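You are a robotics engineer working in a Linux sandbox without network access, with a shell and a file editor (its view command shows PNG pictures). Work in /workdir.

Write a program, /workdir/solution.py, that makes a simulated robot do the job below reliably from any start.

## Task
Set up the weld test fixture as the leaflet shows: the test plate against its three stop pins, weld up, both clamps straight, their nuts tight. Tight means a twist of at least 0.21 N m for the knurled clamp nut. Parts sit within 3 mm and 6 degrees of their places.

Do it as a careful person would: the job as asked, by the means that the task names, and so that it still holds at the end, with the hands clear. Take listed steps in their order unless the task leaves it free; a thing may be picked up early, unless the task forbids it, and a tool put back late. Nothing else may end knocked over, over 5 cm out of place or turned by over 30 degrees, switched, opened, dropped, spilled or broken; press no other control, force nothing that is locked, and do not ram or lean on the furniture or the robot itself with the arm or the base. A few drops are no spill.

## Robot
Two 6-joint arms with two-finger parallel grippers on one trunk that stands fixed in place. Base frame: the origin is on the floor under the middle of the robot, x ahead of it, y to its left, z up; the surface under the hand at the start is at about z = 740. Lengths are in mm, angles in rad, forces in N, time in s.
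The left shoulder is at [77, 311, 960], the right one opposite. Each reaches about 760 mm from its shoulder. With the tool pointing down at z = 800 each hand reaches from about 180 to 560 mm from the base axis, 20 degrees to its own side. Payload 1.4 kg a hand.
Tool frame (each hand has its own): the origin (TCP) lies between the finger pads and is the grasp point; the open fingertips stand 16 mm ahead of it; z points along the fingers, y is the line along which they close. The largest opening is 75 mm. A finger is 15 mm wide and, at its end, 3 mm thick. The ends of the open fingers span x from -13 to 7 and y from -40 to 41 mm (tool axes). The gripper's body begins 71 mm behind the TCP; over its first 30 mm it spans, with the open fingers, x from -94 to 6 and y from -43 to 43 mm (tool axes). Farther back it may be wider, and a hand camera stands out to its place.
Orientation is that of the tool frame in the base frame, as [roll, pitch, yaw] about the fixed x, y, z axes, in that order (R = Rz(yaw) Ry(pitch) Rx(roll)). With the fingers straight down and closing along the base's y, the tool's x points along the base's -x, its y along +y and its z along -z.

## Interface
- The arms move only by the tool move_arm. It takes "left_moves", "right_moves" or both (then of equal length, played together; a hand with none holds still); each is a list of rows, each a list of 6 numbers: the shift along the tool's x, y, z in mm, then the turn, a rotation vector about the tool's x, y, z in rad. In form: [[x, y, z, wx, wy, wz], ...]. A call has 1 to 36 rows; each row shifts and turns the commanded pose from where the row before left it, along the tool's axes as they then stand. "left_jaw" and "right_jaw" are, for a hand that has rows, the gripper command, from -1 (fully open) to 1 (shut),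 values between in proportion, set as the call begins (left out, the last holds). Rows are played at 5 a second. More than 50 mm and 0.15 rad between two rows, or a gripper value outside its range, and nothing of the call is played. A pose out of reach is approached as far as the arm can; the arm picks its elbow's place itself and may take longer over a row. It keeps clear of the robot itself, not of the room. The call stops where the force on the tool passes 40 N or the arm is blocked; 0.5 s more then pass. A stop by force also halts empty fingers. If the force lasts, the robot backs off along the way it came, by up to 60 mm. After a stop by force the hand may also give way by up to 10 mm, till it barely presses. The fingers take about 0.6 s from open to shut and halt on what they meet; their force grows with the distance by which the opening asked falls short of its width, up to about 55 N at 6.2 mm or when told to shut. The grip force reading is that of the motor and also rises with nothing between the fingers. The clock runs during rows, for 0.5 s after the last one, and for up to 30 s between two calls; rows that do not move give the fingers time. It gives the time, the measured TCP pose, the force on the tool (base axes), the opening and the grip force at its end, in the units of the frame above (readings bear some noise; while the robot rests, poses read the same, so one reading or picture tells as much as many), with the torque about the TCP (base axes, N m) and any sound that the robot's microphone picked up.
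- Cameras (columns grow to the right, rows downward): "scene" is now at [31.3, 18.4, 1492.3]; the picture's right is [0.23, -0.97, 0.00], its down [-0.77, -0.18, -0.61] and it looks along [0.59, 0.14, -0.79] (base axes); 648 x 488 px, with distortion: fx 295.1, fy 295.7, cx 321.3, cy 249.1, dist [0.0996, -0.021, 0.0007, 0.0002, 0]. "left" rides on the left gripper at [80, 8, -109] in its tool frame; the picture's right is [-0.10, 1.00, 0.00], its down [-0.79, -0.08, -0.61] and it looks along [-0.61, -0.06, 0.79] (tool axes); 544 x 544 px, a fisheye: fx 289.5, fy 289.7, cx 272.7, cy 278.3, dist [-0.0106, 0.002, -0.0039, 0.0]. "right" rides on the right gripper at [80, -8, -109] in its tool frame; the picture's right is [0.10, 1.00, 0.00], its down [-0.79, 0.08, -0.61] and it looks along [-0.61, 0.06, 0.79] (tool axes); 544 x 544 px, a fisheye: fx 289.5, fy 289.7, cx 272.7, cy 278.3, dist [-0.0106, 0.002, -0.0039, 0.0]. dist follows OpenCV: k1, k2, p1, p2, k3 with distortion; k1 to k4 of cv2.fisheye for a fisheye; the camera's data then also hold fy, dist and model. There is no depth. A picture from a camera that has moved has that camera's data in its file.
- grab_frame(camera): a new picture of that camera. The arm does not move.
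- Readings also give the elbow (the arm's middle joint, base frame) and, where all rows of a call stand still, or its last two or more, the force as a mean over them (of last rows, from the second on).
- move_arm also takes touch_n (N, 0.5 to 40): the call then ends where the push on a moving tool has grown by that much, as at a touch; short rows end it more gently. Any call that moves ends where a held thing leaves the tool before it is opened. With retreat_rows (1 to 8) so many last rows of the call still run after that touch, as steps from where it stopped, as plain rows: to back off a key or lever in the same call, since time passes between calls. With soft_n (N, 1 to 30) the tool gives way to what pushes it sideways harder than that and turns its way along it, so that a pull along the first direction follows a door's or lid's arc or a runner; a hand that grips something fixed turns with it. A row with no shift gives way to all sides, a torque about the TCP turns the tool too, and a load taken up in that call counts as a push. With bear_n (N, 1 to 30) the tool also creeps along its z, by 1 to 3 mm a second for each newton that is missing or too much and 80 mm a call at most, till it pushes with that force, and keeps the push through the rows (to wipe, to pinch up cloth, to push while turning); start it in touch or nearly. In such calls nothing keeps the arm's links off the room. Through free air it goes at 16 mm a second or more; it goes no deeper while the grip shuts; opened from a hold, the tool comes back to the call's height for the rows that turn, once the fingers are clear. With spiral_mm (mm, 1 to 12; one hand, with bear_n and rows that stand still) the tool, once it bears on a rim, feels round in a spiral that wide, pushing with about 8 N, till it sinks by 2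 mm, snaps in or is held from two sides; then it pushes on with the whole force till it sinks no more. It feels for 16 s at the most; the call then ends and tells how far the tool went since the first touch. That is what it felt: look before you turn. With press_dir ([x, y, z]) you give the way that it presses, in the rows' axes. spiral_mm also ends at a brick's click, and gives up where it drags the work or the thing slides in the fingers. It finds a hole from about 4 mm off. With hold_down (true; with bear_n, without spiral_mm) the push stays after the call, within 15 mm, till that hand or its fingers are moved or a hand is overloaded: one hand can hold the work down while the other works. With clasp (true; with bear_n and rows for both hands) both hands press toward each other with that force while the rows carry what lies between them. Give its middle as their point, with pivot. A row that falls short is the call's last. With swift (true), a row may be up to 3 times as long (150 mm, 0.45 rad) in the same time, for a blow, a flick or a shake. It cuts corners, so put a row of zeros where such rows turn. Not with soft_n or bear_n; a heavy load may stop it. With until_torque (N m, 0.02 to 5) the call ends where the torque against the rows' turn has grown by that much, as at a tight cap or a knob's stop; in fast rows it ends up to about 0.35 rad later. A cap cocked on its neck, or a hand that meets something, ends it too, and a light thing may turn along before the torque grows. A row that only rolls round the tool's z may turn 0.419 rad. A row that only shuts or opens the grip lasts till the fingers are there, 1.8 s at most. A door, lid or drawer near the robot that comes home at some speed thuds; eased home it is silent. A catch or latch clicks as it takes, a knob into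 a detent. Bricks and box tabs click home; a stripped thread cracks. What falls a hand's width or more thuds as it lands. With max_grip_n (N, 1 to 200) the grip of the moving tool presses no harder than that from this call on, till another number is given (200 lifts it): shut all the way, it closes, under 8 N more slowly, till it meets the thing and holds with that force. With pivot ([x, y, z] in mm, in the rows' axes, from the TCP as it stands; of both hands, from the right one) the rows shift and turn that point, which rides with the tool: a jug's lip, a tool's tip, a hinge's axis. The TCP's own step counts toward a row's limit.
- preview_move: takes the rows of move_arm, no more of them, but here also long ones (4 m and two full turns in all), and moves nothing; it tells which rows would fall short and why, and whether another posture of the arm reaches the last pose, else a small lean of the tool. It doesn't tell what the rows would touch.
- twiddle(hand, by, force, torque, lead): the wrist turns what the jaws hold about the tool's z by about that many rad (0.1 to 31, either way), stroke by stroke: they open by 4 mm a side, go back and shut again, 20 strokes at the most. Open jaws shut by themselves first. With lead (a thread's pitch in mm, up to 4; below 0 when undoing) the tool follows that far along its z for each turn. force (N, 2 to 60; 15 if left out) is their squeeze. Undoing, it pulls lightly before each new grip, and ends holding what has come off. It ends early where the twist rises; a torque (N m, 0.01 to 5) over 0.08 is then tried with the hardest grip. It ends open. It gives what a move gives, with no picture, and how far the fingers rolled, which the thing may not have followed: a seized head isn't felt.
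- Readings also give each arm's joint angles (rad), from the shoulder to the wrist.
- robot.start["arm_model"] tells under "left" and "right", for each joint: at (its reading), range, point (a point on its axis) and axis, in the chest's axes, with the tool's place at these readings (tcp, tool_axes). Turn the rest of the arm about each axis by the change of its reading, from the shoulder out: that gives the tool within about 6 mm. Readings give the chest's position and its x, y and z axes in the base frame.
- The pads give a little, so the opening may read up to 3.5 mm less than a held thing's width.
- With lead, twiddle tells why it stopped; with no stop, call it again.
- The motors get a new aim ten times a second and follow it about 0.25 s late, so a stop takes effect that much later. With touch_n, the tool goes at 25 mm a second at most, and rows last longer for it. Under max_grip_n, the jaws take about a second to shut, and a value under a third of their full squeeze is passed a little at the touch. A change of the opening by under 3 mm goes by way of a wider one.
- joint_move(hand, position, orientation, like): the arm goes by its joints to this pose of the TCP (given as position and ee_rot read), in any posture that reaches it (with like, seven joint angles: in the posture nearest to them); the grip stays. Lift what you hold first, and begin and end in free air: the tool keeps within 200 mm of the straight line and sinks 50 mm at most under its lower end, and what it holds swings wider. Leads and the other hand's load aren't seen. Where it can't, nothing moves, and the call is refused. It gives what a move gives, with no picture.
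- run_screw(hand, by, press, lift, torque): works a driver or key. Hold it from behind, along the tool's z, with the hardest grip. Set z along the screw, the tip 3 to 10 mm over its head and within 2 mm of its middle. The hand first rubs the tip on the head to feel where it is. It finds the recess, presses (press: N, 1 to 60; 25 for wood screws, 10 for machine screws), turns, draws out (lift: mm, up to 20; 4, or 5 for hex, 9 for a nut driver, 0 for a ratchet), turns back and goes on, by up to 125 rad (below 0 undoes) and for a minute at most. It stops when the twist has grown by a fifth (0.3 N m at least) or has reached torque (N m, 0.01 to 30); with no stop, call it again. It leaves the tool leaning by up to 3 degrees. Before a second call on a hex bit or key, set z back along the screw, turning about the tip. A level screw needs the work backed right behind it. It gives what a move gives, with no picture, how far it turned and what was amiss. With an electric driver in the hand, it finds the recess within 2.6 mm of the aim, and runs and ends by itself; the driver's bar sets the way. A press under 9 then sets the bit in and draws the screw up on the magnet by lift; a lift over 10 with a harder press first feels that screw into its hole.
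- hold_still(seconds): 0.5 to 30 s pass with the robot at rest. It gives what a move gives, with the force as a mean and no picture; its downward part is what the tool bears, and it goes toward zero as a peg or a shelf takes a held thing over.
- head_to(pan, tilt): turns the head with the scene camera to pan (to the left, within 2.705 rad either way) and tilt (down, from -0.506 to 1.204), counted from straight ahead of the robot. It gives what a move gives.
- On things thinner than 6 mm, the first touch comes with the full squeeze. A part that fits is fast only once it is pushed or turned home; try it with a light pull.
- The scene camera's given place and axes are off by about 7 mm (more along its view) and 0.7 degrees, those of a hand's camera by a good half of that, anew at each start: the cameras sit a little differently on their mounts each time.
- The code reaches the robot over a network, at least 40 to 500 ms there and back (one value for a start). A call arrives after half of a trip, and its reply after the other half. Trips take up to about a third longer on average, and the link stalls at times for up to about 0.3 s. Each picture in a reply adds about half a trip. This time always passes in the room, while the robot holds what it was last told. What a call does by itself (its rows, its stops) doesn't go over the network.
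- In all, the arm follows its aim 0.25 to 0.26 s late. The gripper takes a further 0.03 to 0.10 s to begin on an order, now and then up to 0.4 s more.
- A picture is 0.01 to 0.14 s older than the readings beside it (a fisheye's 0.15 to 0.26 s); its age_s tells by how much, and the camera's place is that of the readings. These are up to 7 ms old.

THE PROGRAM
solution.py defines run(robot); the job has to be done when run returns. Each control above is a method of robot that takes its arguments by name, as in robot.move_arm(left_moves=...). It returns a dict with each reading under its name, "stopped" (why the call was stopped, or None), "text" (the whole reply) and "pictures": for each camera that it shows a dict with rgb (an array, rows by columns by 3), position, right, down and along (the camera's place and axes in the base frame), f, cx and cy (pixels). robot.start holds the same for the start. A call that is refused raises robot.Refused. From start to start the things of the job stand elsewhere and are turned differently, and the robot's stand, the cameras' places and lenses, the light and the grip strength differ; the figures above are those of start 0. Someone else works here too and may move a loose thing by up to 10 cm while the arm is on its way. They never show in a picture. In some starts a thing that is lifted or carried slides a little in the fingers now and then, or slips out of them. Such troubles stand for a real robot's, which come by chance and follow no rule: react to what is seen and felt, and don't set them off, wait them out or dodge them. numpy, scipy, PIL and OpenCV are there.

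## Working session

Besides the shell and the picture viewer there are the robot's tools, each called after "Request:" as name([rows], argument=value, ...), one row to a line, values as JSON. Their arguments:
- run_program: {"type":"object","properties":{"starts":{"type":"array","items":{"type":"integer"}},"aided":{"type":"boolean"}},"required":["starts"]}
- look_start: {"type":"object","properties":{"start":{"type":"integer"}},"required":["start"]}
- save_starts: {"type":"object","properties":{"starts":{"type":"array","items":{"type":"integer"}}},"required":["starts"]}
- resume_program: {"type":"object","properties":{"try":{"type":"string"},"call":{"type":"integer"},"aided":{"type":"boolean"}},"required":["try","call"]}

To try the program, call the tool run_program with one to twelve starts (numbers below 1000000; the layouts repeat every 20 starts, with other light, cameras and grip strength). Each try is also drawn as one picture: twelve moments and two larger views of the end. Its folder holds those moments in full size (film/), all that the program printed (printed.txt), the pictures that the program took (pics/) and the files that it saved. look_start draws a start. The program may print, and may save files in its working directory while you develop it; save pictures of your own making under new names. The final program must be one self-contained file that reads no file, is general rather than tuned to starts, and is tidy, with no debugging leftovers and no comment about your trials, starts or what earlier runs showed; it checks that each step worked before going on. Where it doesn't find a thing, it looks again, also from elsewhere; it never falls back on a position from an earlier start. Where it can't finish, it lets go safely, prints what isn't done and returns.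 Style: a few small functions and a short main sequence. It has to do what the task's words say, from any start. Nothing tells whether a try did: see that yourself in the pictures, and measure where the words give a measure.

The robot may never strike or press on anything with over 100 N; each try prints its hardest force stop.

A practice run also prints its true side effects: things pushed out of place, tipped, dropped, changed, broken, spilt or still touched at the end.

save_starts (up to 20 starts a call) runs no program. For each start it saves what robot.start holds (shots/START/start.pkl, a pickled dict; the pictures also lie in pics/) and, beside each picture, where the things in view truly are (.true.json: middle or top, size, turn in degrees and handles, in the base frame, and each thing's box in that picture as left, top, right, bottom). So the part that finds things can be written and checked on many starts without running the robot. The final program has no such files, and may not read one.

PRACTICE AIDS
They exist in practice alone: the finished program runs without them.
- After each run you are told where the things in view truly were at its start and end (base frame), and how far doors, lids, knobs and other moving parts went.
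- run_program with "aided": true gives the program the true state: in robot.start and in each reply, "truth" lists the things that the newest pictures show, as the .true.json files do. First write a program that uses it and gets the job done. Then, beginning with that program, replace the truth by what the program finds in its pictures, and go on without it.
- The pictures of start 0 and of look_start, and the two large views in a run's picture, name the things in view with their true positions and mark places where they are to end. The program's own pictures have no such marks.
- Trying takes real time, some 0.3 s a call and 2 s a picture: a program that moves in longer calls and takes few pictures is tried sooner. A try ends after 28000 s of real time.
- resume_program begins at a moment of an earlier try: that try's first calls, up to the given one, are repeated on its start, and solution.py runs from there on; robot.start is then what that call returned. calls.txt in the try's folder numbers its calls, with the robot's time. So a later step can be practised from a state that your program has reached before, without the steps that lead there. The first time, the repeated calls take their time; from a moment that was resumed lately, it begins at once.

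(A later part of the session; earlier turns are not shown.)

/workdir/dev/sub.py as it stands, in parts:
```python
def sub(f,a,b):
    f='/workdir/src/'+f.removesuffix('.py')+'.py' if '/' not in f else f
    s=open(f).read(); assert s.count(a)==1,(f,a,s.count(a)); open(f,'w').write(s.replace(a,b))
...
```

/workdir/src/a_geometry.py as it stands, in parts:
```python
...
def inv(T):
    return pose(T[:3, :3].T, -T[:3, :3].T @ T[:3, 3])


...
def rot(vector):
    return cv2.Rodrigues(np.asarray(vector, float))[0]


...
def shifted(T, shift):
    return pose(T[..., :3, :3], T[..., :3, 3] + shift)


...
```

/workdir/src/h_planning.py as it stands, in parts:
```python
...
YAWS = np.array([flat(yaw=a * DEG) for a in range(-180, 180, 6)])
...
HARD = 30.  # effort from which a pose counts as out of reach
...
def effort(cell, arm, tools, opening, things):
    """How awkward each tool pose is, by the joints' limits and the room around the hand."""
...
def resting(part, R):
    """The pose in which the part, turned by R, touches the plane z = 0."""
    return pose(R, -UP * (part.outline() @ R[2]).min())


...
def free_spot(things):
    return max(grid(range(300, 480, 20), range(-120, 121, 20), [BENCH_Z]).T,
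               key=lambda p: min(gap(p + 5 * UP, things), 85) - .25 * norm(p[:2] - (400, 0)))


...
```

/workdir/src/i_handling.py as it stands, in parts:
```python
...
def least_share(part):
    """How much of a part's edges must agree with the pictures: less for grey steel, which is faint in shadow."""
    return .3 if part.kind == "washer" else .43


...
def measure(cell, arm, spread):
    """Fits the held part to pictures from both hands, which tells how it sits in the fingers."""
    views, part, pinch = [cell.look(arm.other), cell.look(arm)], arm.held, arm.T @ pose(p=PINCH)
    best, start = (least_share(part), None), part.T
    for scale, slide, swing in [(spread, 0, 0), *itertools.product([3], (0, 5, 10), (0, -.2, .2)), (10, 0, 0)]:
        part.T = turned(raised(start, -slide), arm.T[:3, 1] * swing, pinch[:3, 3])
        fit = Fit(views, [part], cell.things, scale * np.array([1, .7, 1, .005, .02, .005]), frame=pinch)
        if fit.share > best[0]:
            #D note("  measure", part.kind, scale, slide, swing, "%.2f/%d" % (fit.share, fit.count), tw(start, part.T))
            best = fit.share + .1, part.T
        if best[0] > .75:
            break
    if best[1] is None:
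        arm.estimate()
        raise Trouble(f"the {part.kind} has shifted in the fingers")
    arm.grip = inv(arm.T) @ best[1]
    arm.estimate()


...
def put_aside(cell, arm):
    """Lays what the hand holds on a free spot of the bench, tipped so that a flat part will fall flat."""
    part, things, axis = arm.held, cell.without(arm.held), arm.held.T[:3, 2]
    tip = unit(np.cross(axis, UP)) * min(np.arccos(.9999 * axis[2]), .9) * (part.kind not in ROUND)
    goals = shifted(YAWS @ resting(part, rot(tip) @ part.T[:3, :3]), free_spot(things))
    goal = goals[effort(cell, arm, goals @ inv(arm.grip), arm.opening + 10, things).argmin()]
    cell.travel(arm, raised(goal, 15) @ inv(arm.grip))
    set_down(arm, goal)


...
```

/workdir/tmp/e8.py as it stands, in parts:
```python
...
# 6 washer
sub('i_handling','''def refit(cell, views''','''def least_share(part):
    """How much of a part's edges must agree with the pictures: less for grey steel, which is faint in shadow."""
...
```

```bash
cd /workdir && cat dev/sub.py | head -20; python3 - <<'E'
import sys; sys.path.insert(0,'dev')
from sub import *
sub('i_handling','best, start = (least_share(part), None), part.T','best, start = (.4, None), part.T')
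sub('i_handling','''    goals = shifted(YAWS @ resting(part, rot(tip) @ part.T[:3, :3]), free_spot(things))
    goal = goals[effort(cell, arm, goals @ inv(arm.grip), arm.opening + 10, things).argmin()]
''','''    rests = np.array([resting(part, rot(tip + ease * arm.T[:3, 1]) @ part.T[:3, :3]) for ease in (0, -.5, .5)])
    goals = shifted(YAWS[:, None] @ rests, free_spot(things))
    cost = effort(cell, arm, goals @ inv(arm.grip), arm.opening + 10, things) + (0, HARD, HARD)
    goal = np.concatenate(goals)[cost.argmin()]
''')
E
grep -n "least_share" src/*.py; cat src/a_geometry.py src/k_main.py
```

```text
def sub(f,a,b):
    f='/workdir/src/'+f.removesuffix('.py')+'.py' if '/' not in f else f
    s=open(f).read(); assert s.count(a)==1,(f,a,s.count(a)); open(f,'w').write(s.replace(a,b))
def between(f,a,b,new):
    "replace from the start of a up to the start of b"
    f='/workdir/src/'+f.removesuffix('.py')+'.py' if '/' not in f else f
    s=open(f).read(); assert s.count(a)==1,(f,a,s.count(a)); i=s.index(a); j=s.index(b,i+len(a)) if b else len(s); open(f,'w').write(s[:i]+new+s[j:])
src/i_handling.py:3:def least_share(part):
src/i_handling.py:13:    lean, enough = .03 * (askew or last.kind == "shield"), min(least_share(last), .36 if askew and last.kind != "shield" else 1)
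"""Sets up the weld test fixture in the leaflet's order, guided by the hand cameras."""
import contextlib
import itertools

import cv2
import numpy as np
from scipy.ndimage import gaussian_filter1d, maximum_filter1d
from scipy.spatial.transform import Rotation

DEG = np.pi / 180
UP = np.array([0., 0., 1.])


class Trouble(Exception):
    """A step did not work."""


class Lost(Trouble):
    """A part is not where it was thought to be."""

    def __init__(self, part):
        super().__init__(f"the {part.kind} is not where it was")


# ---------------------------------------------------------------- rigid poses

def pose(R=np.eye(3), p=(0, 0, 0)):
    T = np.zeros(np.broadcast_shapes(np.shape(R)[:-2], np.shape(p)[:-1]) + (4, 4))
    T[..., :3, :3], T[..., :3, 3], T[..., 3, 3] = R, p, 1
    return T


def inv(T):
    return pose(T[:3, :3].T, -T[:3, :3].T @ T[:3, 3])


def apply(T, points):
    return np.asarray(points, float) @ T[:3, :3].T + T[:3, 3]


def rot(vector):
    return cv2.Rodrigues(np.asarray(vector, float))[0]


def rotvec(R):
    return Rotation.from_matrix(R).as_rotvec()


def norm(v):
    return np.linalg.norm(v, axis=-1)


def unit(v):
    return v / (norm(v)[..., None] + 1e-12)


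def best_of(candidates):
    """The candidate whose first entry is the greatest."""
    return max(candidates, key=lambda candidate: candidate[0])


def wrap(angle, period=2 * np.pi):
    return (angle + period / 2) % period - period / 2


def flat(x=0., y=0., z=0., yaw=0.):
    return pose(rot(UP * yaw), (x, y, z))


def yaw_of(T):
    return np.arctan2(T[1, 0], T[0, 0])


def plumb(T):
    return flat(*T[:3, 3], yaw_of(T))


def shifted(T, shift):
    return pose(T[..., :3, :3], T[..., :3, 3] + shift)


def turned(T, turn, about):
    R = rot(turn)
    return pose(R, about - R @ about) @ T


def nudged(T, twist):
    """T shifted and turned along its own axes."""
    return T @ pose(rot(twist[3:]), twist[:3])


def twist_between(A, B):
    D = inv(A) @ B
    return np.r_[D[:3, 3], rotvec(D[:3, :3])]


def aimed(point, heading, tilt):
    """Tool poses with level jaws whose fingers lean from straight down toward the heading."""
    angles = np.stack(np.broadcast_arrays(heading, np.pi - tilt), -1)
    return pose(Rotation.from_euler("ZY", angles.reshape(-1, 2)).as_matrix().reshape(angles.shape[:-1] + (3, 3)), point)


# ---------------------------------------------------------------- getting over mishaps

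def tumbles(part):
    """The ways in which a dropped part may lie on a level face."""
    def lying(x, y, span):
        return spun(resting(part, rot((x * DEG, y * DEG, 0))), span, 18)

    if part.kind in ROUND:
        return lying(0, 0, 2) + lying(0, 180, 2) + lying(0, 90, 360)
    span = 360 if part.kind == "clamp" else 180
    return lying(0, 0, span) + lying(90, 0, span) * (part.kind != "plate")


def is_there(cell, part):
    """Looks at where the part seems to be from two sides, and if it is there, learns how it lies."""
    points = patch_of(part.middle, .8 * part.solids[0].radius)
    first = look_closely(cell, points)
    quality = pin_down([first, look_closely(cell, points, first.eye)], cell.without(part), part, tumbles(part))
    if part.kind in ("clamp", "washer", "shield") and part.T[2, 2] < 0:
        part.T = turned(part.T, part.T[:3, 0] * np.pi, part.middle)  # these are the same either way up
    return quality > .43


def find_again(cell, part, seat):
    """Looks for a part where it was, at its seat, and then all over the bench, however it may have come to lie."""
    views, refuted, last_seen, rest = [], [], part.T, part.T if part.last_rest is None else part.last_rest
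    cell.things = cell.without(part)
    views.append(look_closely(cell, patch_of((*last_seen[:2, 3], BENCH_Z + BLOCK), 70)))
    for part.T in (rest, *(stances(seat) if part.kind == "shield" else [seat])):
        if norm(part.T[:2, 3] - last_seen[:2, 3]) < 25 and refit(cell, views, [part], 3., 2.) > .7:
            return cell.things.append(part)
    part.holder = None
    for view in itertools.chain(views, overviews(cell)):
        quality, T = Evidence(view, cell.things + refuted).find(part, tumbles(part))
        if quality > .05:
            part.T = T
            refuted.append(make(part.kind, T))
            if is_there(cell, part):
                #D note("  FOUND", part.T[:3, 3], part.T[:3, 2] * 100)
                return cell.things.append(part)
    part.T = last_seen
    raise Trouble(f"the {part.kind} is not to be found")


def is_at(seat, part):
    """Whether the part lies so near its seat that the second half of its step can bring it home."""
    across, above, lean = dict(plate=(15, 2.8, 3), nut=(3, 12, 8), shield=(10, 10, 9)).get(part.kind, (2.8, 2.8, 9))
    offset = part.T[:3, 3] - seat[:3, 3]
    return part.T[2, 2] > np.cos(lean * DEG) and norm(offset[:2]) < across and -2.8 < offset[2] < above


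def free_hands(cell, keep=None):
    for arm in cell.arms:
        if arm.held and arm.held.kind != keep:
            put_aside(cell, arm)
        elif not arm.held and arm.T[2, 3] < BENCH_Z + 110:
            let_go(arm)


def recover(cell, part, seat):
    """Gets the hands free and the places of things known again; tells whether the part is at its seat."""
    free_hands(cell, keep="shield")
    if cell.right.held:
        return False
    find_moved(cell, *([] if part.holder else [part]))
    find_again(cell, part, seat)
    return is_at(seat, part)


def do_step(cell, kind, place, put, finish):
    part, seat = next(b for b in cell.without(*cell.placed) if b.kind == kind), cell.fixture.T @ place
    #D note("STEP", kind, place[:3, 3])
    for attempt in range(ATTEMPTS):
        try:
            if not (attempt and recover(cell, part, seat)):
                put(cell, part, seat)
            finish(cell, part, seat)
            #D note("  RESULT", kind, tw(seat, part.T))
            return cell.placed.append(part)
        except (Trouble, cell.robot.Refused) as trouble:
            print(f"Trying again: {trouble}.")
            #D note("TROUBLE", trouble, [f.name for f in _tb.extract_tb(trouble.__traceback__)])
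    raise Trouble(f"the {kind} could not be set")


# ---------------------------------------------------------------- the job

ATTEMPTS = 7
#D ATTEMPTS = 5
STEPS = [*((kind, flat(*hole), set_round, check_round) for kind in PEGS for hole in HOLES[kind]),
         ("plate", flat(0, 0, 14, np.pi / 2), set_plate, seat_plate),
         *(("clamp", flat(0, side * STUD_Y, 26, -side * np.pi / 2), set_clamp, straighten) for side in (1, -1)),
         *(("washer", flat(0, side * STUD_Y, 38), set_round, check_round) for side in (1, -1)),
         *(("nut", flat(0, side * STUD_Y, 46), set_round, tighten) for side in (1, -1)),
         ("shield", flat(SLOT_X, 0, 0, np.pi / 2), set_shield, seat_shield)]


def assemble(cell):
    for step in STEPS[len(cell.placed):]:
        do_step(cell, *step)
        #D checkpoint(cell, step[0])
    for stand, home in cell.displaced.items():
        turn_back(cell, stand, home)


def clear_hands(cell):
    for action in (free_hands, lambda c: c.park(c.right), lambda c: c.park(c.left)) * 2:
        with contextlib.suppress(Trouble, cell.robot.Refused):
            action(cell)


def run(robot):
    #D cell = restore(robot, RESUME)[0] if RESUME else Cell(robot); """
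    cell = Cell(robot)
    #D """
    try:
        #D if not RESUME: survey(cell); checkpoint(cell, "survey")
        #D """
        survey(cell)
        #D """
        assemble(cell)
        print("The fixture is set up.")
    except (Trouble, robot.Refused) as trouble:
        print(f"Stopped: {trouble}. Not done:", ", ".join(step[0] for step in STEPS[len(cell.placed):]) or "tidying up")
    clear_hands(cell)
```

```bash
cd /workdir && ./lg 025_start118 795 830 | cut -c1-200; cat src/jj_shield.py
```

```text
796   refit nut 0.78/99 [ 0.1 -0.2 -0.5  0.  -0.   0. ] [565.  -83.3 807.5]
798   refit plate 0.84/169 [-0.6 -0.3  0.   0.   0.  -0.1] [565.7  -6.3 776. ]
798   after plate [ 1.  -1.3  0.  -0.   0.  -1.5]
800   refit clamp 0.91/91 [-0.8  0.1  0.  -0.   0.   0.3] [565.5 -83.4 788. ]
800   after clamp [ 0.6 -0.3 -0.   0.   0.   2.3]
800   RESULT nut [ 0.1 -0.2 -0.5  0.  -0.   0. ]
800 STEP shield [70.6  0.   0. ]
800   shield plan 5.6 turn -7 [ 486 -285  805] h66 t69
805   refit stand 0.63/45 [ 0.1 -5.8  1.2  0.  -0.  -0.3] [ 512.  -239.2  762.5]
805   refit shield 0.30/9 [-0.4  0.1  0.   0.1  0.7 -0.6] [ 511.6 -239.1  748.6]
805 TROUBLE the shield is not where it was ['do_step', 'set_shield', 'take_shield', 'grip_shield', 'grip']
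812   find shield [('0.03', array([ 510., -222.])), ('0.10', array([ 497., -228.]))]
820   pin down shield 1.17 [ 511.7 -237.5  784.1] [-8.   2.3 99.7]
820   FOUND [ 514.7 -238.4  746.7] [-8.   2.3 99.7]
820   shield plan 5.7 turn -7 [ 488 -290  805] h66 t69
825   refit shield 0.91/25 [ 0.8  6.   0.8  0.2 -0.7 -0.1] [ 515.6 -232.4  747.5]
828   refit shield 0.89/21 [ 0.  -0.2  0.8 -0.8  0.6  0. ] [ 515.6 -232.6  748.4]
# ---------------------------------------------------------------- the shield and its stand

SHIELD_GRIP, SHIELD_ENDS = np.array([-58., 0., 58.]), np.array([(-75., 0, 0), (75., 0, 0)])
SHIELD_HOLDS = pinching(SHIELD_GRIP, 0, np.arange(45, 79, 3) * DEG)


def grip_shield(cell, part, onward=0.):
    """Shuts the wide-open jaws on one end of the shield, which turns it as far as reach demands; gives its stand."""
    arm, (flip, turn) = cell.right, grid((0, np.pi), np.arange(-45, 46, 2) * DEG)
    pivots = np.minimum(31 / np.tan(np.abs(turn)) - 75, 20)
    starts = np.array([flat(yaw=f) @ turned(np.eye(4), UP * t, np.array([x, 0, 0])) for f, t, x in zip(flip, turn, pivots)])
    cost = effort(cell, arm, plumb(part.T) @ starts[:, None] @ SHIELD_HOLDS, 75, cell.without(part))
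    cost += (turn[:, None] / .22) ** 2 + onward
    start, hold = np.unravel_index(cost.argmin(), cost.shape)
    #D note("  shield plan %.1f turn %.0f" % (cost.min(), turn[start] / DEG), ht(plumb(part.T) @ starts[start] @ SHIELD_HOLDS[hold]))
    if cost.min() > 2 * HARD or not upright(part):
        raise Trouble("the shield cannot be gripped as it lies")
    stand = next((b for b in cell.things if b.kind == "stand" and norm(b.T[:2, 3] - part.T[:2, 3]) < 45), None)
    grip(cell, arm, part, starts[start] @ SHIELD_HOLDS[hold], 75, (WIDTH["shield"], 10))
    arm.grip = inv(SHIELD_HOLDS[hold])
    arm.estimate()
    if stand:
        cell.displaced.setdefault(stand, stand.T)
        stand.T = flat(*part.T[:2, 3], stand.T[2, 3], yaw_of(part.T))
    return stand


def drag_stand(cell, stand, liking):
    """Slides the stand by the gripped shield, by the best-liked shift that room and reach allow."""
    arm, things = cell.right, cell.without(stand, cell.right.held)
    rim = at_height(apply(stand.T, stand.solids[0].points)[:, :2], BENCH_Z + 4)

    def merit(shift):
        room = gap(np.vstack(np.linspace(rim, rim + shift, 7)[1:]), things)
        return liking(shift) + 5 * min(room, 8) - min(effort(cell, arm, shifted(arm.T, shift), 10, things), 99)

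    shift = max(grid(range(-120, 121, 10), range(-120, 121, 15), [0]).T, key=merit)
    arm.reach(shifted(arm.T, shift))
    #D note("  DRAG", shift, arm.held.T[:2, 3] - stand.T[:2, 3], arm.force)
    stand.T = flat(*arm.held.T[:2, 3], stand.T[2, 3], yaw_of(arm.held.T))


def make_room(cell, part):
    """Slides the shield aside with its stand if it bars the hand's way to the part, or its view; tells whether it did."""
    shield = next(b for b in cell.things if b.kind == "shield")
    if not shield.holder or norm(shield.middle - part.middle) > 200:
        return False
    pair, points = together(cell, shield), patch_of(part.middle - 6 * UP, part.solids[0].radius)
    _, arm, tool, opening = best_of(rough_holds(cell, part, cell.without(part, *pair)))

    def freedom(shift):
        shifts, eye = shift + at_height(circle(8, sides=4), 0), (raised(tool, 20) @ arm.mount)[:3, 3]
        hidden = np.mean([cast(eye - s, unit(points - eye), pair)[0] < norm(points - eye) for s in shifts])
        return min(cell.clearance(arm, shifted(tool, -shifts), opening, pair, floor=0).min(), 5) - 30 * hidden

    #D note("  freedom %.1f" % freedom(np.zeros(3)))
    if freedom(np.zeros(3)) > -14:
        return False
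    drag_stand(cell, grip_shield(cell, shield), lambda shift: freedom(shift) - norm(shift) / 20)
    let_go(cell.right, 20)
    shield.T, shield.holder = raised(pair[-1].T, -14), pair[-1]
    return True


def take_shield(cell, part, onward):
    """Lifts the shield out, leaving the stand where the push that turns it back will bring it home."""
    stand = grip_shield(cell, part, onward)
    if stand:
        home = cell.displaced[stand]
        way = home[:3, 3] - stand.T[:3, 3] - (35 * abs(turn_from(home, stand)), 0, 0)
        drag_stand(cell, stand, lambda shift: -max(norm(shift - way), 12) / 3 - norm(shift) / 20)
    lift(cell.right, 30)


def straddling(cell, part, seat):
    """The right hand's pose, and its opening, in which the fingers loosely hold the seated shield plumb."""
    turn, tilt = grid(np.arange(0, 46, 2) * DEG, np.arange(56, 80, 3) * DEG)
    tools = pinching(apply(seat, SHIELD_GRIP + 5 * UP - np.outer(np.tan(turn), (0, 6.5, 0))), yaw_of(seat) - turn, tilt)
    cost = effort(cell, cell.right, tools, 16, cell.without(part)) + 8 * turn
    #D note("  straddle", cost.min(), ht(tools[cost.argmin()]))
    return tools[cost.argmin()], 4.5 + 16 * np.tan(turn[cost.argmin()])


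def lodge(cell, arm, goal):
    """Feels the leaning shield's lower edge into the slot's mouth, right corner first; tells whether the slot holds it."""
    part, axes, corners = arm.held, cell.fixture.T[:3, :3], apply(goal, SHIELD_ENDS)
    landing, aim, pull, skew = np.array([3.5, 7.]), np.array([2., 7., 5.]), 5., 0.

    def go(step, pitch=4., yaw=-.7, press=2.):
        lag = reached() - aim
        press += .3 * max(lag[0], 0) + max(reached()[2], 0)
        aim[:] += (*step, np.clip(lag[2] - press, max(-2, -9 - aim[2]), 0))
        T = shifted(turned(goal, axes @ (pitch, 0, yaw + skew) * DEG, corners[0]), axes @ aim)
        arm.move(T @ inv(arm.grip), step=2, turn=.01, free=False)
        #D note("  lodge", aim, pitch, yaw, "->", reached(), tw(goal, part.T)[3:], arm.force)

    def reached():
        return (apply(part.T, SHIELD_ENDS[0]) - corners[0]) @ axes

    def seen():
        """How far the sheet is behind the slot at its right and its left end, and how far to the left of its place."""
        measure(cell, arm, 1.)
        slot = apply(inv(part.T), corners)
        #D note("     seen", slot[:, 1], "%.1f" % -slot[:, 0].mean(), "depth", slot[:, 2])
        return *slot[:, 1], -slot[:, 0].mean()

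    go((0, 0), press=-np.inf)
    seen()
    for _ in range(5):  # down onto the rail behind the slot
        go(.6 * (landing - reached()[:2]))
    right, left, along = seen()
    while right > 1.6 and aim[0] > -20:  # back until the corner is in the slot
        go((-2.5, 0))
        right, left, along = seen()
    for _ in range(4):  # along to the slot's end, and rocking the other corner down
        if abs(right) > 2.2 or along < -2.5:
            break
        go((-3 - aim[0], 0), press=3.5)
        go((0, 0), press=3.5)
        go((0, -pull - aim[1]))
        for pitch, yaw in ((3, 0), (2, -.7), (1.5, 1), (.5, -.7), (0, 1), (0, 0)):
            go((0, .4), pitch, yaw)
        right, left, along = seen()
        if abs(right) < 1.8 and abs(left) < 2.5 and -2.5 < along < .6:
            return True
        pull, skew = pull + max(along + 1, 0), skew + .4 * left
    return False


def stances(seat):
    """The ways in which the shield may stand: in its slot, with one or both ends on the rail, or beside the rail."""
    twists = [(0, 0, 0, lean, 0, 0) for lean in (0, -.04, .04, -.085, .085)]
    twists += [(x, 0, z, lean, pitch, 0) for x, z, pitch in ((0, RAIL_TOP, 0), (3, 6.3, -.085), (-3, 6.3, .085)) for lean in (-.04, .04)]
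    twists += [(0, 12 * side, 0, lean * side, 0, 0) for side in (1, -1) for lean in (.05, .17)]
    return [nudged(seat, twist) for twist in np.array(twists)]


def yellow_cover(view, scene, poses):
    """For each pose of the shield, by how much yellow outweighs the other colours within its outline."""
    shields = [make("shield", T) for T in poses]
    corners = view.project(np.vstack([apply(shield.T, shield.solids[0].corners) for shield in shields])).astype(int)
    pixels = grid(*map(range, corners.min(0), corners.max(0) + 1, (1, 3))).T.astype(int)
    pixels = pixels[view.shows(pixels)]
    rays, (red, green, blue) = view.rays(pixels), view.rgb[pixels[:, 1], pixels[:, 0]].T
    yellow, depth = np.clip(6 * (np.minimum(red, green) - blue) / (red + 15) - 1.8, -1, 1), cast(view.eye, rays, scene + view.hands)[0]
    return np.array([yellow @ (cast(view.eye, rays, [shield])[0] < depth) for shield in shields])


def sighted(cell, part, seat):
    """Looks how the shield stands at the rail: where its lower corners are, and which of them are in the slot."""
    views = [cell.look(arm) for arm in cell.arms]
    inspect(cell, part, stances(seat), 2., 2., views)
    ends = apply(inv(seat) @ part.T, SHIELD_ENDS)
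    inside = np.all(np.abs(ends[:, 1:]) < 6, 1)
    #D note("  ends", ends.ravel(), tw(seat, part.T))
    if inside.all():  # the slot leaves it little else than to lean
        poses = [turned(seat, seat[:3, 0] * lean, apply(seat, 6 * UP)) for lean in np.arange(-7, 7.1, .2) * DEG]
        part.T = poses[np.argmax(sum(yellow_cover(view, cell.without(part), poses) for view in views))]
        #D note("  leans %.1f" % (twist_between(seat, part.T)[3] / DEG))
    return ends, inside


def tip_up(cell, arm, seat):
    """Tips the lodged shield upright between the loosened fingers; if it does not sink into the slot, grips it again."""
    part, lodged, foot, arm.held = arm.held, arm.T, arm.held.T[:3, 3], None
    tool, opening = straddling(cell, part, seat)
    arm.move(lodged, step=2, free=False)
    arm.set_jaws(opening + 2)
    arm.move(tool, step=2, turn=.02, free=False)
    #D note("  uprighted", tw(tool, arm.T), arm.force)
    with contextlib.suppress(Lost):
        if sighted(cell, part, seat)[1].any():
            return True
        lodged = shifted(lodged, part.T[:3, 3] - foot)
    arm.move(lodged, step=2, turn=.02, free=False)
    arm.held = part
    arm.set_jaws(0)
    return False


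def set_shield(cell, part, seat):
    """Lodges the shield in the slot, leaning as far as reach demands, and lets it sink in."""
    arm, leans = cell.right, np.arange(4, 36, 2) * DEG
    goals = np.array([raised(seat, RAIL_TOP) @ pose(rot((-lean, 0, 0))) for lean in leans])
    if not arm.held:
        take_shield(cell, part, np.min(effort(cell, arm, goals @ SHIELD_HOLDS[:, None], 16, cell.without(part)) + leans * 12, 1))
    goal = goals[np.argmin(effort(cell, arm, goals @ inv(arm.grip), 16, cell.without(part)) + leans * 12)]
    #D note("  lean", tw(seat, goal))
    hover(cell, arm, goal, 12)
    if not (lodge(cell, arm, goal) and tip_up(cell, arm, seat)):
        lift(arm, goal[2, 3] + 25 - part.T[2, 3])
        raise Trouble("the shield has missed its slot")


def come_over(cell, part, astride, opening):
    """Brings the right hand over the shield's end, from where it looks along the sheet."""
    cell.travel(cell.right, raised(astride, 32), opening + 20)
    watch(cell, cell.right, part)
    cell.look(cell.right)


def seat_shield(cell, part, seat):
    """Pushes the shield along while an end rides on the rail, and stands it plumb with the fingers astride it."""
    arm, (astride, opening), balance = cell.right, straddling(cell, part, seat), 1.1 * DEG
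    tool = astride if norm(arm.T[:3, 3] - astride[:3, 3]) < 15 else None
    if tool is None:
        come_over(cell, part, astride, opening)
    for attempt in range(30):
        ends, inside = sighted(cell, part, seat)
        riding, lean = inside @ (1, -1), twist_between(seat, part.T)[3]
        if not inside.any():
            break
        if tool is not None:
            tool = shifted(tool, seat[:3, 1] * np.clip(50 * (lean - balance), -2.5, 2.5))
            if riding or abs(lean - balance) < (.7 + .02 * attempt) * DEG or abs(seat[:3, 1] @ (tool - astride)[:3, 3]) > 10:
                let_go(arm, 18)
                tool = None
            else:
                arm.move(tool, step=1, free=False)
        elif riding:
            push(cell, part, (76 * riding, -5, 30), yaw_of(cell.fixture.T) - riding * np.pi / 2, abs(ends[:, 0].mean()) + 4,
                 riding * np.array([70, 80, 90]))
            come_over(cell, part, astride, opening)
        elif abs(lean) < 2.7 * DEG:
            return
        else:
            balance = np.clip(balance - np.sign(lean) * .5 * DEG, -1.5 * DEG, 2 * DEG)
            come_over(cell, part, astride, opening)
            tool = arm.reach(astride)
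            arm.set_jaws(opening + 2)
    raise Trouble("the shield does not stand plumb in its slot")


def turn_back(cell, stand, home):
    """Pushes the shield's stand round again if the grip on the shield has turned it much."""
    guesses = [stand.T, home]
    for _ in range(4):
        inspect(cell, stand, guesses, 8., views=[look_closely(cell, patch_of(stand.T[:3, 3], 80))])
        turn, side = turn_from(home, stand), -np.sign(stand.T[0, 1])
        #D note("  STAND", tw(home, stand.T))
        if abs(turn) < 18 * DEG:
            return
        end = side * np.sign(turn)
        push(cell, stand, (72 * end, 22 * side, -6), yaw_of(stand.T) - side * np.pi / 2 - turn / 3, 115 * (abs(turn) - .15))
        guesses = [turned(stand.T, -UP * turn * share, apply(stand.T, (-40 * end, 0, 0))) for share in (.25, .5, .75, 1)]
    raise Trouble("the shield's stand is still turned")
```

```bash
cd /workdir && cat src/b_models.py src/g_survey.py src/ii_dislodging.py
```

```text
# ---------------------------------------------------------------- shapes of things

COLOURS = dict(  # of level and of upright faces
    bench=((80, 96, 83), (80, 96, 83)), base=((90, 90, 90), (49, 55, 51)), hole=((32, 32, 32), (32, 32, 32)),
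    label=((150, 147, 140), (150, 147, 140)), black=((47, 46, 45), (25, 26, 25)), slot=((12, 12, 12), (12, 12, 12)),
    steel=((100, 101, 100), (50, 58, 52)), stud=((75, 75, 75), (82, 83, 84)), wood=((155, 145, 131), (80, 82, 72)),
    bore=((70, 65, 57), (70, 65, 57)), brass=((110, 85, 38), (80, 61, 26)), blue=((56, 86, 131), (29, 44, 64)),
    rust=((99, 76, 64), (36, 31, 25)), red=((134, 50, 45), (60, 23, 19)), redbore=((45, 12, 9), (45, 12, 9)),
    weld=((78, 72, 70), (66, 60, 58)), yellow=((160, 132, 42), (104, 85, 28)), paper=((150, 150, 146), (150, 150, 146)),
    hand=((45, 45, 45), (28, 29, 28)))
PAINT = {name: 2 * i for i, name in enumerate(COLOURS)}
PALETTE = np.array(list(COLOURS.values()), float).reshape(-1, 3)


def circle(radius, x=0., y=0., sides=20):
    angles = np.arange(sides) * 2 * np.pi / sides
    return np.c_[np.cos(angles), np.sin(angles)] * radius / np.sqrt(np.cos(np.pi / sides)) + (x, y)


def rectangle(x0, x1, y0, y1):
    return np.array([(x0, y0), (x1, y0), (x1, y1), (x0, y1)], float)


def at_height(outline, z):
    return np.c_[outline, np.full(len(outline), float(z))]


def along_edges(starts, ends, spacing):
    """Points spread along line segments, with their directions and segment numbers."""
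    counts = np.maximum(np.round(norm(ends - starts) / spacing), 1).astype(int)
    which = np.repeat(np.arange(len(starts)), counts)
    share = np.concatenate([(np.arange(n) + .5) / n for n in counts])[:, None]
    return starts[which] + share * (ends - starts)[which], unit(ends - starts)[which], which


class Solid:
    """A convex solid spanned over rings of corners."""

    def __init__(self, rings, paint):
        rings, self.paint = np.array(rings, float), PAINT[paint]
        ahead, k = np.roll(rings, -1, 1), rings.shape[1]
        self.corners = rings.reshape(-1, 3)
        self.middle = (self.corners.min(0) + self.corners.max(0)) / 2
        self.radius = norm(self.corners - self.middle).max()
        low, high, low2, high2 = (a.reshape(-1, 3) for a in (rings[:-1], rings[1:], ahead[:-1], ahead[1:]))
        anchors = np.r_[(low + high + low2 + high2) / 4, rings[[0, -1], 0]]
        normals = unit(np.r_[np.cross(high2 - low, high - low2),
                             [np.cross(r[1] - r[0], r[2] - r[1]) for r in rings[[0, -1]]]])
        self.normals = normals * np.sign(np.sum(normals * (anchors - self.corners.mean(0)), 1))[:, None]
        self.offsets = np.sum(self.normals * anchors, 1)
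        sides, n = np.arange(len(low)), len(low)
        faces = np.r_[np.c_[np.r_[[n] * k, sides], np.r_[sides, [n + 1] * k]], np.c_[sides, sides // k * k + (sides - 1) % k]]
        self.points, self.directions, edge = along_edges(np.r_[self.corners, low], np.r_[ahead.reshape(-1, 3), high],
                                                         np.clip(self.radius / 12, 2., 6.))
        self.faces = faces[edge]
        self.sharp = (self.faces.max(1) >= n) | (k < 10)

    def edges(self, eye):
        """Points and directions of the outline and of the creases seen from the eye."""
        facing = (self.normals @ eye > self.offsets)[self.faces].sum(1)
        seen = (facing == 1) | ((facing == 2) & self.sharp)
        return self.points[seen], self.directions[seen]

    def hit(self, eye, rays, up, grow):
        """Distance at which each ray enters the solid, and the paint there."""
        depth, paint, to_middle = np.full(len(rays), np.inf), np.full(len(rays), self.paint), self.middle - eye
        near = to_middle @ to_middle - (rays @ to_middle) ** 2 < (self.radius + 2 * grow) ** 2
        slope = rays[near] @ self.normals.T + 1e-12
        reach = (self.offsets + grow - self.normals @ eye) / slope
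        entries = np.where(slope < 0, reach, -np.inf)
        enter, leave = entries.max(1), np.where(slope > 0, reach, np.inf).min(1)
        depth[near] = np.where((enter < leave) & (enter > 0), enter, np.inf)
        paint[near] += self.normals[entries.argmax(1)] @ up < .8
        return depth, paint

    def distance(self, points):
        return (points @ self.normals.T - self.offsets).max(-1)


def prism(outline, z0, z1, paint):
    return Solid([at_height(outline, z0), at_height(outline, z1)], paint)


def lathe(profile, paint, y=0., sides=20):
    return Solid([at_height(circle(radius, 0, y, sides), z) for radius, z in profile], paint)


def peg(radius, height, paint):
    return [lathe([(radius, 0), (radius, height - .7), (radius - .7, height)], paint),
            lathe([(3.8, -SHANK), (4.6, .8 - SHANK), (4.6, 0)], paint, sides=12)], []


def patch(outline, z, paint):
    """A hole or label, drawn as a film on a level face."""
    film = prism(outline, z - .02, z + .02, paint)
    film.sharp[:] = False
    return film


class Body:
    """A thing made of solids and patches, with its pose T in the base frame."""

    def __init__(self, kind, solids, patches=(), T=None):
        self.kind, self.solids, self.patches, self.T = kind, list(solids), list(patches), T
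        self.holder = None  # the rack or stand that it sits in
        self.last_rest = None  # where it was picked up

    @property
    def middle(self):
        return apply(self.T, self.solids[0].middle)

    def outline(self):
        return np.vstack([s.points[::len(s.points) // 25 + 1] for s in self.solids])

    def edges(self, eye):
        local = apply(inv(self.T), eye)
        points, directions = zip(*(s.edges(local) for s in self.solids + self.patches))
        return apply(self.T, np.vstack(points)), np.vstack(directions) @ self.T[:3, :3].T


def gap(points, things):
    return min(solid.distance(apply(inv(body.T), points)).min() for body in things for solid in body.solids)


BENCH_Z = 740.
BLOCK = 22.  # height of the fixture's base and of both racks; their frames lie in their top faces
SHANK = 12.
PEGS = ("button", "pin", "post")
ROUND = (*PEGS, "washer", "nut")
WIDTH = dict(button=18., pin=14., post=18., plate=50., clamp=22., washer=22.3, nut=32., shield=3.)
HOLES = dict(button=[(-9, -40), (12, 0), (-9, 40)], pin=[(32.3, -26), (32.3, 26), (-19, 62.3)],
             post=[(0, -106), (0, 106)])
STUD_Y, STUD_TOP = 78., 66.
THREAD_TOP, PITCH = 54.6, 1.5  # where a nut's underside is when its thread takes
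SLOT_X, RAIL_TOP = 70.6, 13.
RACK_HOLES = [(x, y) for y in (-25, 25) for x in (-63, -21, 21, 63)]


def bore(z, paint, radius=5.1, x=0., y=0.):
    return patch(circle(radius, x, y, 12), z, paint)


SHAPES = dict(
    fixture=([prism(rectangle(-70, 90, -130, 130), -21.6, 0, "base"),
              prism(rectangle(61.45, 79.6, -83.7, 83.7), 0, RAIL_TOP, "black"),
              *(lathe([(4.95, 0), (4.95, STUD_TOP - 1), (4, STUD_TOP)], "stud", y, 12) for y in (-STUD_Y, STUD_Y))],
             [*(bore(0, "hole", 5.05, *hole) for holes in HOLES.values() for hole in holes),
              patch(rectangle(-62, -47.85, -55.1, 55.1), .62, "label"),
              patch(rectangle(SLOT_X - 1.9, SLOT_X + 1.9, -75.5, 75.5), RAIL_TOP, "slot")]),
    rack=([prism(rectangle(-85, 85, -47, 47), -BLOCK, 0, "wood")], [bore(0, "bore", 5.1, *h) for h in RACK_HOLES]),
    stand=([prism(rectangle(-86, 86, -22, 22), -BLOCK, 0, "wood")], []),
    plate=([prism(rectangle(-55, 55, -25, 25), 0, 12, "rust"),
            Solid([at_height(rectangle(-5.5, 5.5, -25, 25), 12), at_height(rectangle(-2, 2, -23, 23), 15)], "weld")], []),
    clamp=([prism([(-37.6, -10.9), (18, -10.9), (34.7, -5.2), (34.7, 5.2), (18, 10.9), (-37.6, 10.9)], 0, 12, "red")],
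           [bore(z, "redbore", 5.5) for z in (0, 12)]),
    washer=([prism(circle(11.15), 0, 8, "steel")], [bore(z, "hole", 5.7) for z in (0, 8)]),
    nut=([lathe([(15.4, 6), (16.2, 6.8), (16.2, 19.2), (15.4, 20)], "black"), lathe([(9.3, 0), (10, .7), (10, 6)], "black")],
         [bore(z, "slot", 5.4) for z in (0, 20)]),
    shield=([prism(rectangle(-75, 75, -1.5, 1.5), 0, 75, "yellow")], [patch(rectangle(-75, 75, -1.5, 1.5), RAIL_TOP + .3, "yellow")]),
    leaflet=([Solid([at_height(rectangle(x, x + 2, -210, 210), z) for x, z in ((0, 0), (140, 265))], "paper")], []),
    trunk=([prism(rectangle(-200, 180, -460, 460), 800, 895, "hand")], []),
    button=peg(9, 14, "black"), pin=peg(7, 23, "brass"), post=peg(9, 26, "blue"))


def make(kind, T=None):
    return Body(kind, *SHAPES[kind], T)


FINGER = [(15.4, -3.6, 0., 2.65), (-1.1, -19.1, 0., 5.7), (-30., -51.7, 2.85, 19.7), (-56., -85., 3., 34.)]
PINCH = np.array([5., 0., 14.])  # between the finger corners that lie lowest when the tool leans forward


def fingers(opening, tip_paint="hand"):
    solids = []
    for side in (1, -1):
        rings = [at_height(rectangle(x, 6.5, side * (opening / 2 + inner), side * (opening / 2 + outer)), z)
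                 for z, x, inner, outer in FINGER]
        solids += [Solid([a, b], paint) for a, b, paint in zip(rings, rings[1:], (tip_paint, tip_paint, "hand"))]
    return solids


def beam(start, end, half):
    across = unit(np.cross(end - start, (.01, .02, 1)))
    ring = rectangle(-half, half, -half, half) @ np.array([across, np.cross(unit(end - start), across)])
    return Solid([start + ring, end + ring], "hand")


# ---------------------------------------------------------------- the survey

def spun(rest, span, step=10):
    return [flat(yaw=a * DEG) @ rest for a in range(-span // 2, span // 2, step)]


RESTS = dict(fixture=spun(flat(z=BLOCK), 80), shield=spun(flat(z=8), 180), rack=spun(flat(z=BLOCK), 180),
             plate=spun(flat(), 180), clamp=spun(flat(), 360), nut=[flat()], washer=[flat()])
QUALITY = dict(fixture=.3, plate=.3, clamp=.3, shield=.17, rack=.17, nut=.15, washer=.15)


def overviews(cell):
    """Pictures of the bench from the head, then from the hands."""
    for arm in cell.arms:
        cell.park(arm)
    for pan in (0, -.3, .3):
        yield cell.scene_picture(pan)
    for stand in [b for b in cell.things if b.kind == "stand"]:
        for aside in (30, -30):
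            yield look_closely(cell, patch_of(stand.T[:3, 3] + (55, aside, -BLOCK), 25))
    for y, x in itertools.product((-260, 0, 260), (400, 620)) if cell.calibrated else ():
        yield look_closely(cell, patch_of((x, y, BENCH_Z), 130))


def together(cell, body):
    """The body and, if it is a holder or sits in one, all else that moves with it; the holder comes last."""
    holder = body.holder or body
    return [b for b in cell.things if b.holder is holder] + [holder]


def find_leaflet(view, fixture):
    """The leaflet leans behind the fixture, where its white margin stands out most from all around it."""
    board, light = make("leaflet"), cv2.GaussianBlur(np.log(view.rgb.min(-1) + 20), (3, 3), 0)
    corners, middle = board.solids[0].corners[[0, 3, 7, 4]], board.solids[0].middle
    rim = along_edges(corners, np.roll(corners, -1, 0), 20)[0] - middle
    poses = fixture.T @ np.array([flat(x, y, -BLOCK, yaw * DEG)
                                  for x, y, yaw in itertools.product(range(100, 270, 6), range(-180, 181, 6), range(-9, 10, 3))])
    inside, outside = (cv2.remap(light, view.project(np.einsum("nij,pj->npi", poses[:, :3, :3], middle + rim * size)
                                                     + poses[:, None, :3, 3]).astype(np.float32), None, cv2.INTER_LINEAR)
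                       for size in (.96, 1.04))
    board.T = poses[np.tanh(2 * (inside - outside)).sum(1).argmax()]
    #D note("  leaflet", tw(fixture.T, board.T))
    return board


def enter(cell, view, body):
    """Enters a newly found thing among the known ones, and with it what stands behind, under or in it."""
    cell.things.append(body)
    if body.kind == "fixture":
        cell.things.append(find_leaflet(view, body))
    if body.kind == "shield":
        body.holder = make("stand", raised(body.T, 14))
        cell.things.append(body.holder)
    if body.kind == "rack":
        evidence = Evidence(view, cell.things)
        for hole in RACK_HOLES:
            pegs = [make(kind, body.T @ flat(*hole)) for kind in PEGS]
            cell.things.append(max(pegs, key=lambda peg: evidence.match(peg, 2)[1]))
            cell.things[-1].holder = body


def relocate(cell, body, T):
    """Gives a known thing, and all that moves with it, a new place."""
    members = together(cell, body)
    turn = wrap(yaw_of(T) - yaw_of(body.T), np.pi if len(members) > 1 else 2 * np.pi)
    motion = flat(*T[:3, 3], turn) @ pose(p=-body.T[:3, 3])
    #D note("  MOVED", body.kind, tw(body.T, motion @ body.T))
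    for member in members:
        member.T = motion @ member.T


def locate(cell, bodies):
    """Finds things that stand on the bench, from as many viewpoints as it takes."""
    for view in overviews(cell):
        for body in list(bodies):
            unknown = [member for b in bodies for member in together(cell, b)]
            quality, T = Evidence(view, cell.without(*unknown), grounds=["bench"]).find(body, RESTS[body.kind])
            if quality < QUALITY[body.kind]:
                continue
            bodies.remove(body)
            if body in cell.things:
                relocate(cell, body, T)
            else:
                body.T = T
                enter(cell, view, body)
        if not bodies:
            return
    raise Trouble("not found: " + ", ".join(body.kind for body in bodies))


def survey(cell):
    locate(cell, [cell.fixture])
    for arm in cell.arms:
        cell.find_mount(arm)
        cell.calibrate(arm)
        cell.park(arm)
    cell.calibrated = True
    locate(cell, [make(kind) for kind in ("shield", "rack", "plate", "clamp", "clamp", "nut", "nut", "washer", "washer")])


def find_moved(cell, *ignored):
    """Looks over the bench, and finds those loose things anew that have left their places."""
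    loose = [b for b in cell.without(cell.fixture, *cell.placed, *ignored) if b.kind in RESTS]
    evidence = Evidence(next(overviews(cell)), cell.without(*(m for b in loose for m in together(cell, b))))
    #D note("  presence", [(b.kind, "%.2f" % evidence.match(b, 6)[1]) for b in loose])
    gone = [b for b in loose if evidence.match(b, 6)[1] < 1.4 * QUALITY[b.kind]]
    if gone:
        with contextlib.suppress(Trouble):  # each is looked for more closely when its turn comes
            locate(cell, gone)


# ---------------------------------------------------------------- parts that lie awkwardly

def rough_holds(cell, part, things):
    """Ways of getting the fingers around a part, squarely or not: minus the effort, arm, tool pose and opening."""
    is_round, radius = part.kind in ROUND, part.solids[0].radius
    axis, corners = part.T[:3, 2 * is_round], apply(part.T, np.vstack([s.points for s in part.solids]))
    for turn, setback in grid(np.arange(0, 360, 6) * DEG, (-.35, 0, .35) if is_round else (0, .25)).T:
        heading, skew = np.arctan2(axis[1], axis[0]) + turn, wrap(turn, np.pi / (1 + is_round)) * norm(axis[:2])
        frame = flat(*part.middle, heading) @ flat(-setback * radius)
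        local = apply(inv(frame), corners)
        between = local[np.abs(local[:, 0]) < np.abs(local[:, 0]).min() + 8]
        high, middle, width = between.max(0), (between.min(0) + between.max(0)) / 2, np.ptp(between[:, 1])
        if width < 71 and abs(skew) < .7 and abs(wrap(heading)) < 2.2:
            rise, tilt = grid((-1, max(high[2] - middle[2] - 6, 0)), np.arange(6, 61, 3) * DEG)
            tools, opening = pinching(apply(frame, middle * (0, 1, 1) + np.outer(rise, UP)), heading, tilt), min(width + 8, 75)
            for arm in cell.arms:
                cost = np.max([effort(cell, arm, tools, w, things) for w in (opening, min(width, WIDTH[part.kind]))], 0) + rise / 4
                yield -cost.min() - (skew / .25) ** 2 - 3 * abs(setback), arm, tools[cost.argmin()], opening


def sliding(part, point, way):
    """The poses, mm by mm, of a part when a fingertip that does not slip moves one of its points."""
    T, solid = part.T, part.solids[0]
    while True:
        lever = np.cross(UP, T[:3, :3] @ (point - solid.middle))
        T = shifted(turned(T, UP * (lever @ way) / (.3 * solid.radius ** 2 + lever @ lever), apply(T, point)), way)
        yield T


def shoves(cell, part):
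    """Pushes that the part has room to follow: the effort of gripping it afterwards, its pose then, and the push."""
    things, outline = cell.without(part), part.outline()
    bottom, room = apply(part.T, outline)[:, 2].min(), min(gap(apply(part.T, outline), things), 0) - 1.5
    for bearing, aside in grid(np.arange(0, 360, 15) * DEG, (0,) if part.kind in ROUND else (-.7, 0, .7)).T:
        frame = flat(*part.middle, bearing) @ flat(-100, aside * part.solids[0].radius)
        way, start = frame[:3, 0], frame[:3, 3]
        depths = [cast(start + s * frame[:3, 1], way[None], [part])[0][0] for s in (-2, 2)]
        if np.isfinite(sum(depths)) and np.ptp(depths) < 4:
            point = apply(inv(part.T), (start + min(depths) * way) * (1, 1, 0) + (bottom + 10) * UP)
            for distance, T in zip((12, 24, 36, 48), itertools.islice(sliding(part, point, way), 11, None, 12)):
                if gap(apply(T, outline), things) < room:
                    break
                yield taking(cell, part, T)[1].min() + distance / 12, T, (point, bearing, distance)


def shove(cell, part, to_beat):
    """Pushes the part to where it is easier to grip, if there is such a push."""
    fingers_as = range(-180, 180, 12), range(24, 55, 6)
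    offers = sorted(shoves(cell, part), key=lambda offer: offer[0])[:30]
    merit, T, stroke = best_of([(-np.inf, None, None)] + [
        (-np.sqrt(min(after, 1e4)) - plan_push(cell, part, *stroke, *fingers_as)[0] / 3, T, stroke) for after, T, stroke in offers])
    #D note("  shove", merit, stroke, T is not None and tw(part.T, T))
    if merit ** 2 >= to_beat:
        return False
    push(cell, part, *stroke, *fingers_as)
    part.T = T
    return True


def dislodge(cell, part):
    """Gets a part that no hand can grip well to a better place; tells whether it has moved the part."""
    square = taking(cell, part, part.T)[1].min()
    if square < 8 or part.holder:
        return False
    ease, arm, tool, opening = best_of(rough_holds(cell, part, cell.without(part)))
    #D note("  dislodge square %.1f rough %.1f" % (square, -ease), arm.side, ht(tool), opening)
    least = min(square, -ease)
    if least < 14 or not shove(cell, part, least):
        if square < 3 - ease or -ease > 2 * HARD:
            return False
        grip(cell, arm, part, inv(part.T) @ tool, opening, (8, opening - 5))
        lift(arm, 30)
        put_aside(cell, arm)
    if not is_there(cell, part):
        raise Lost(part)
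    return True
```

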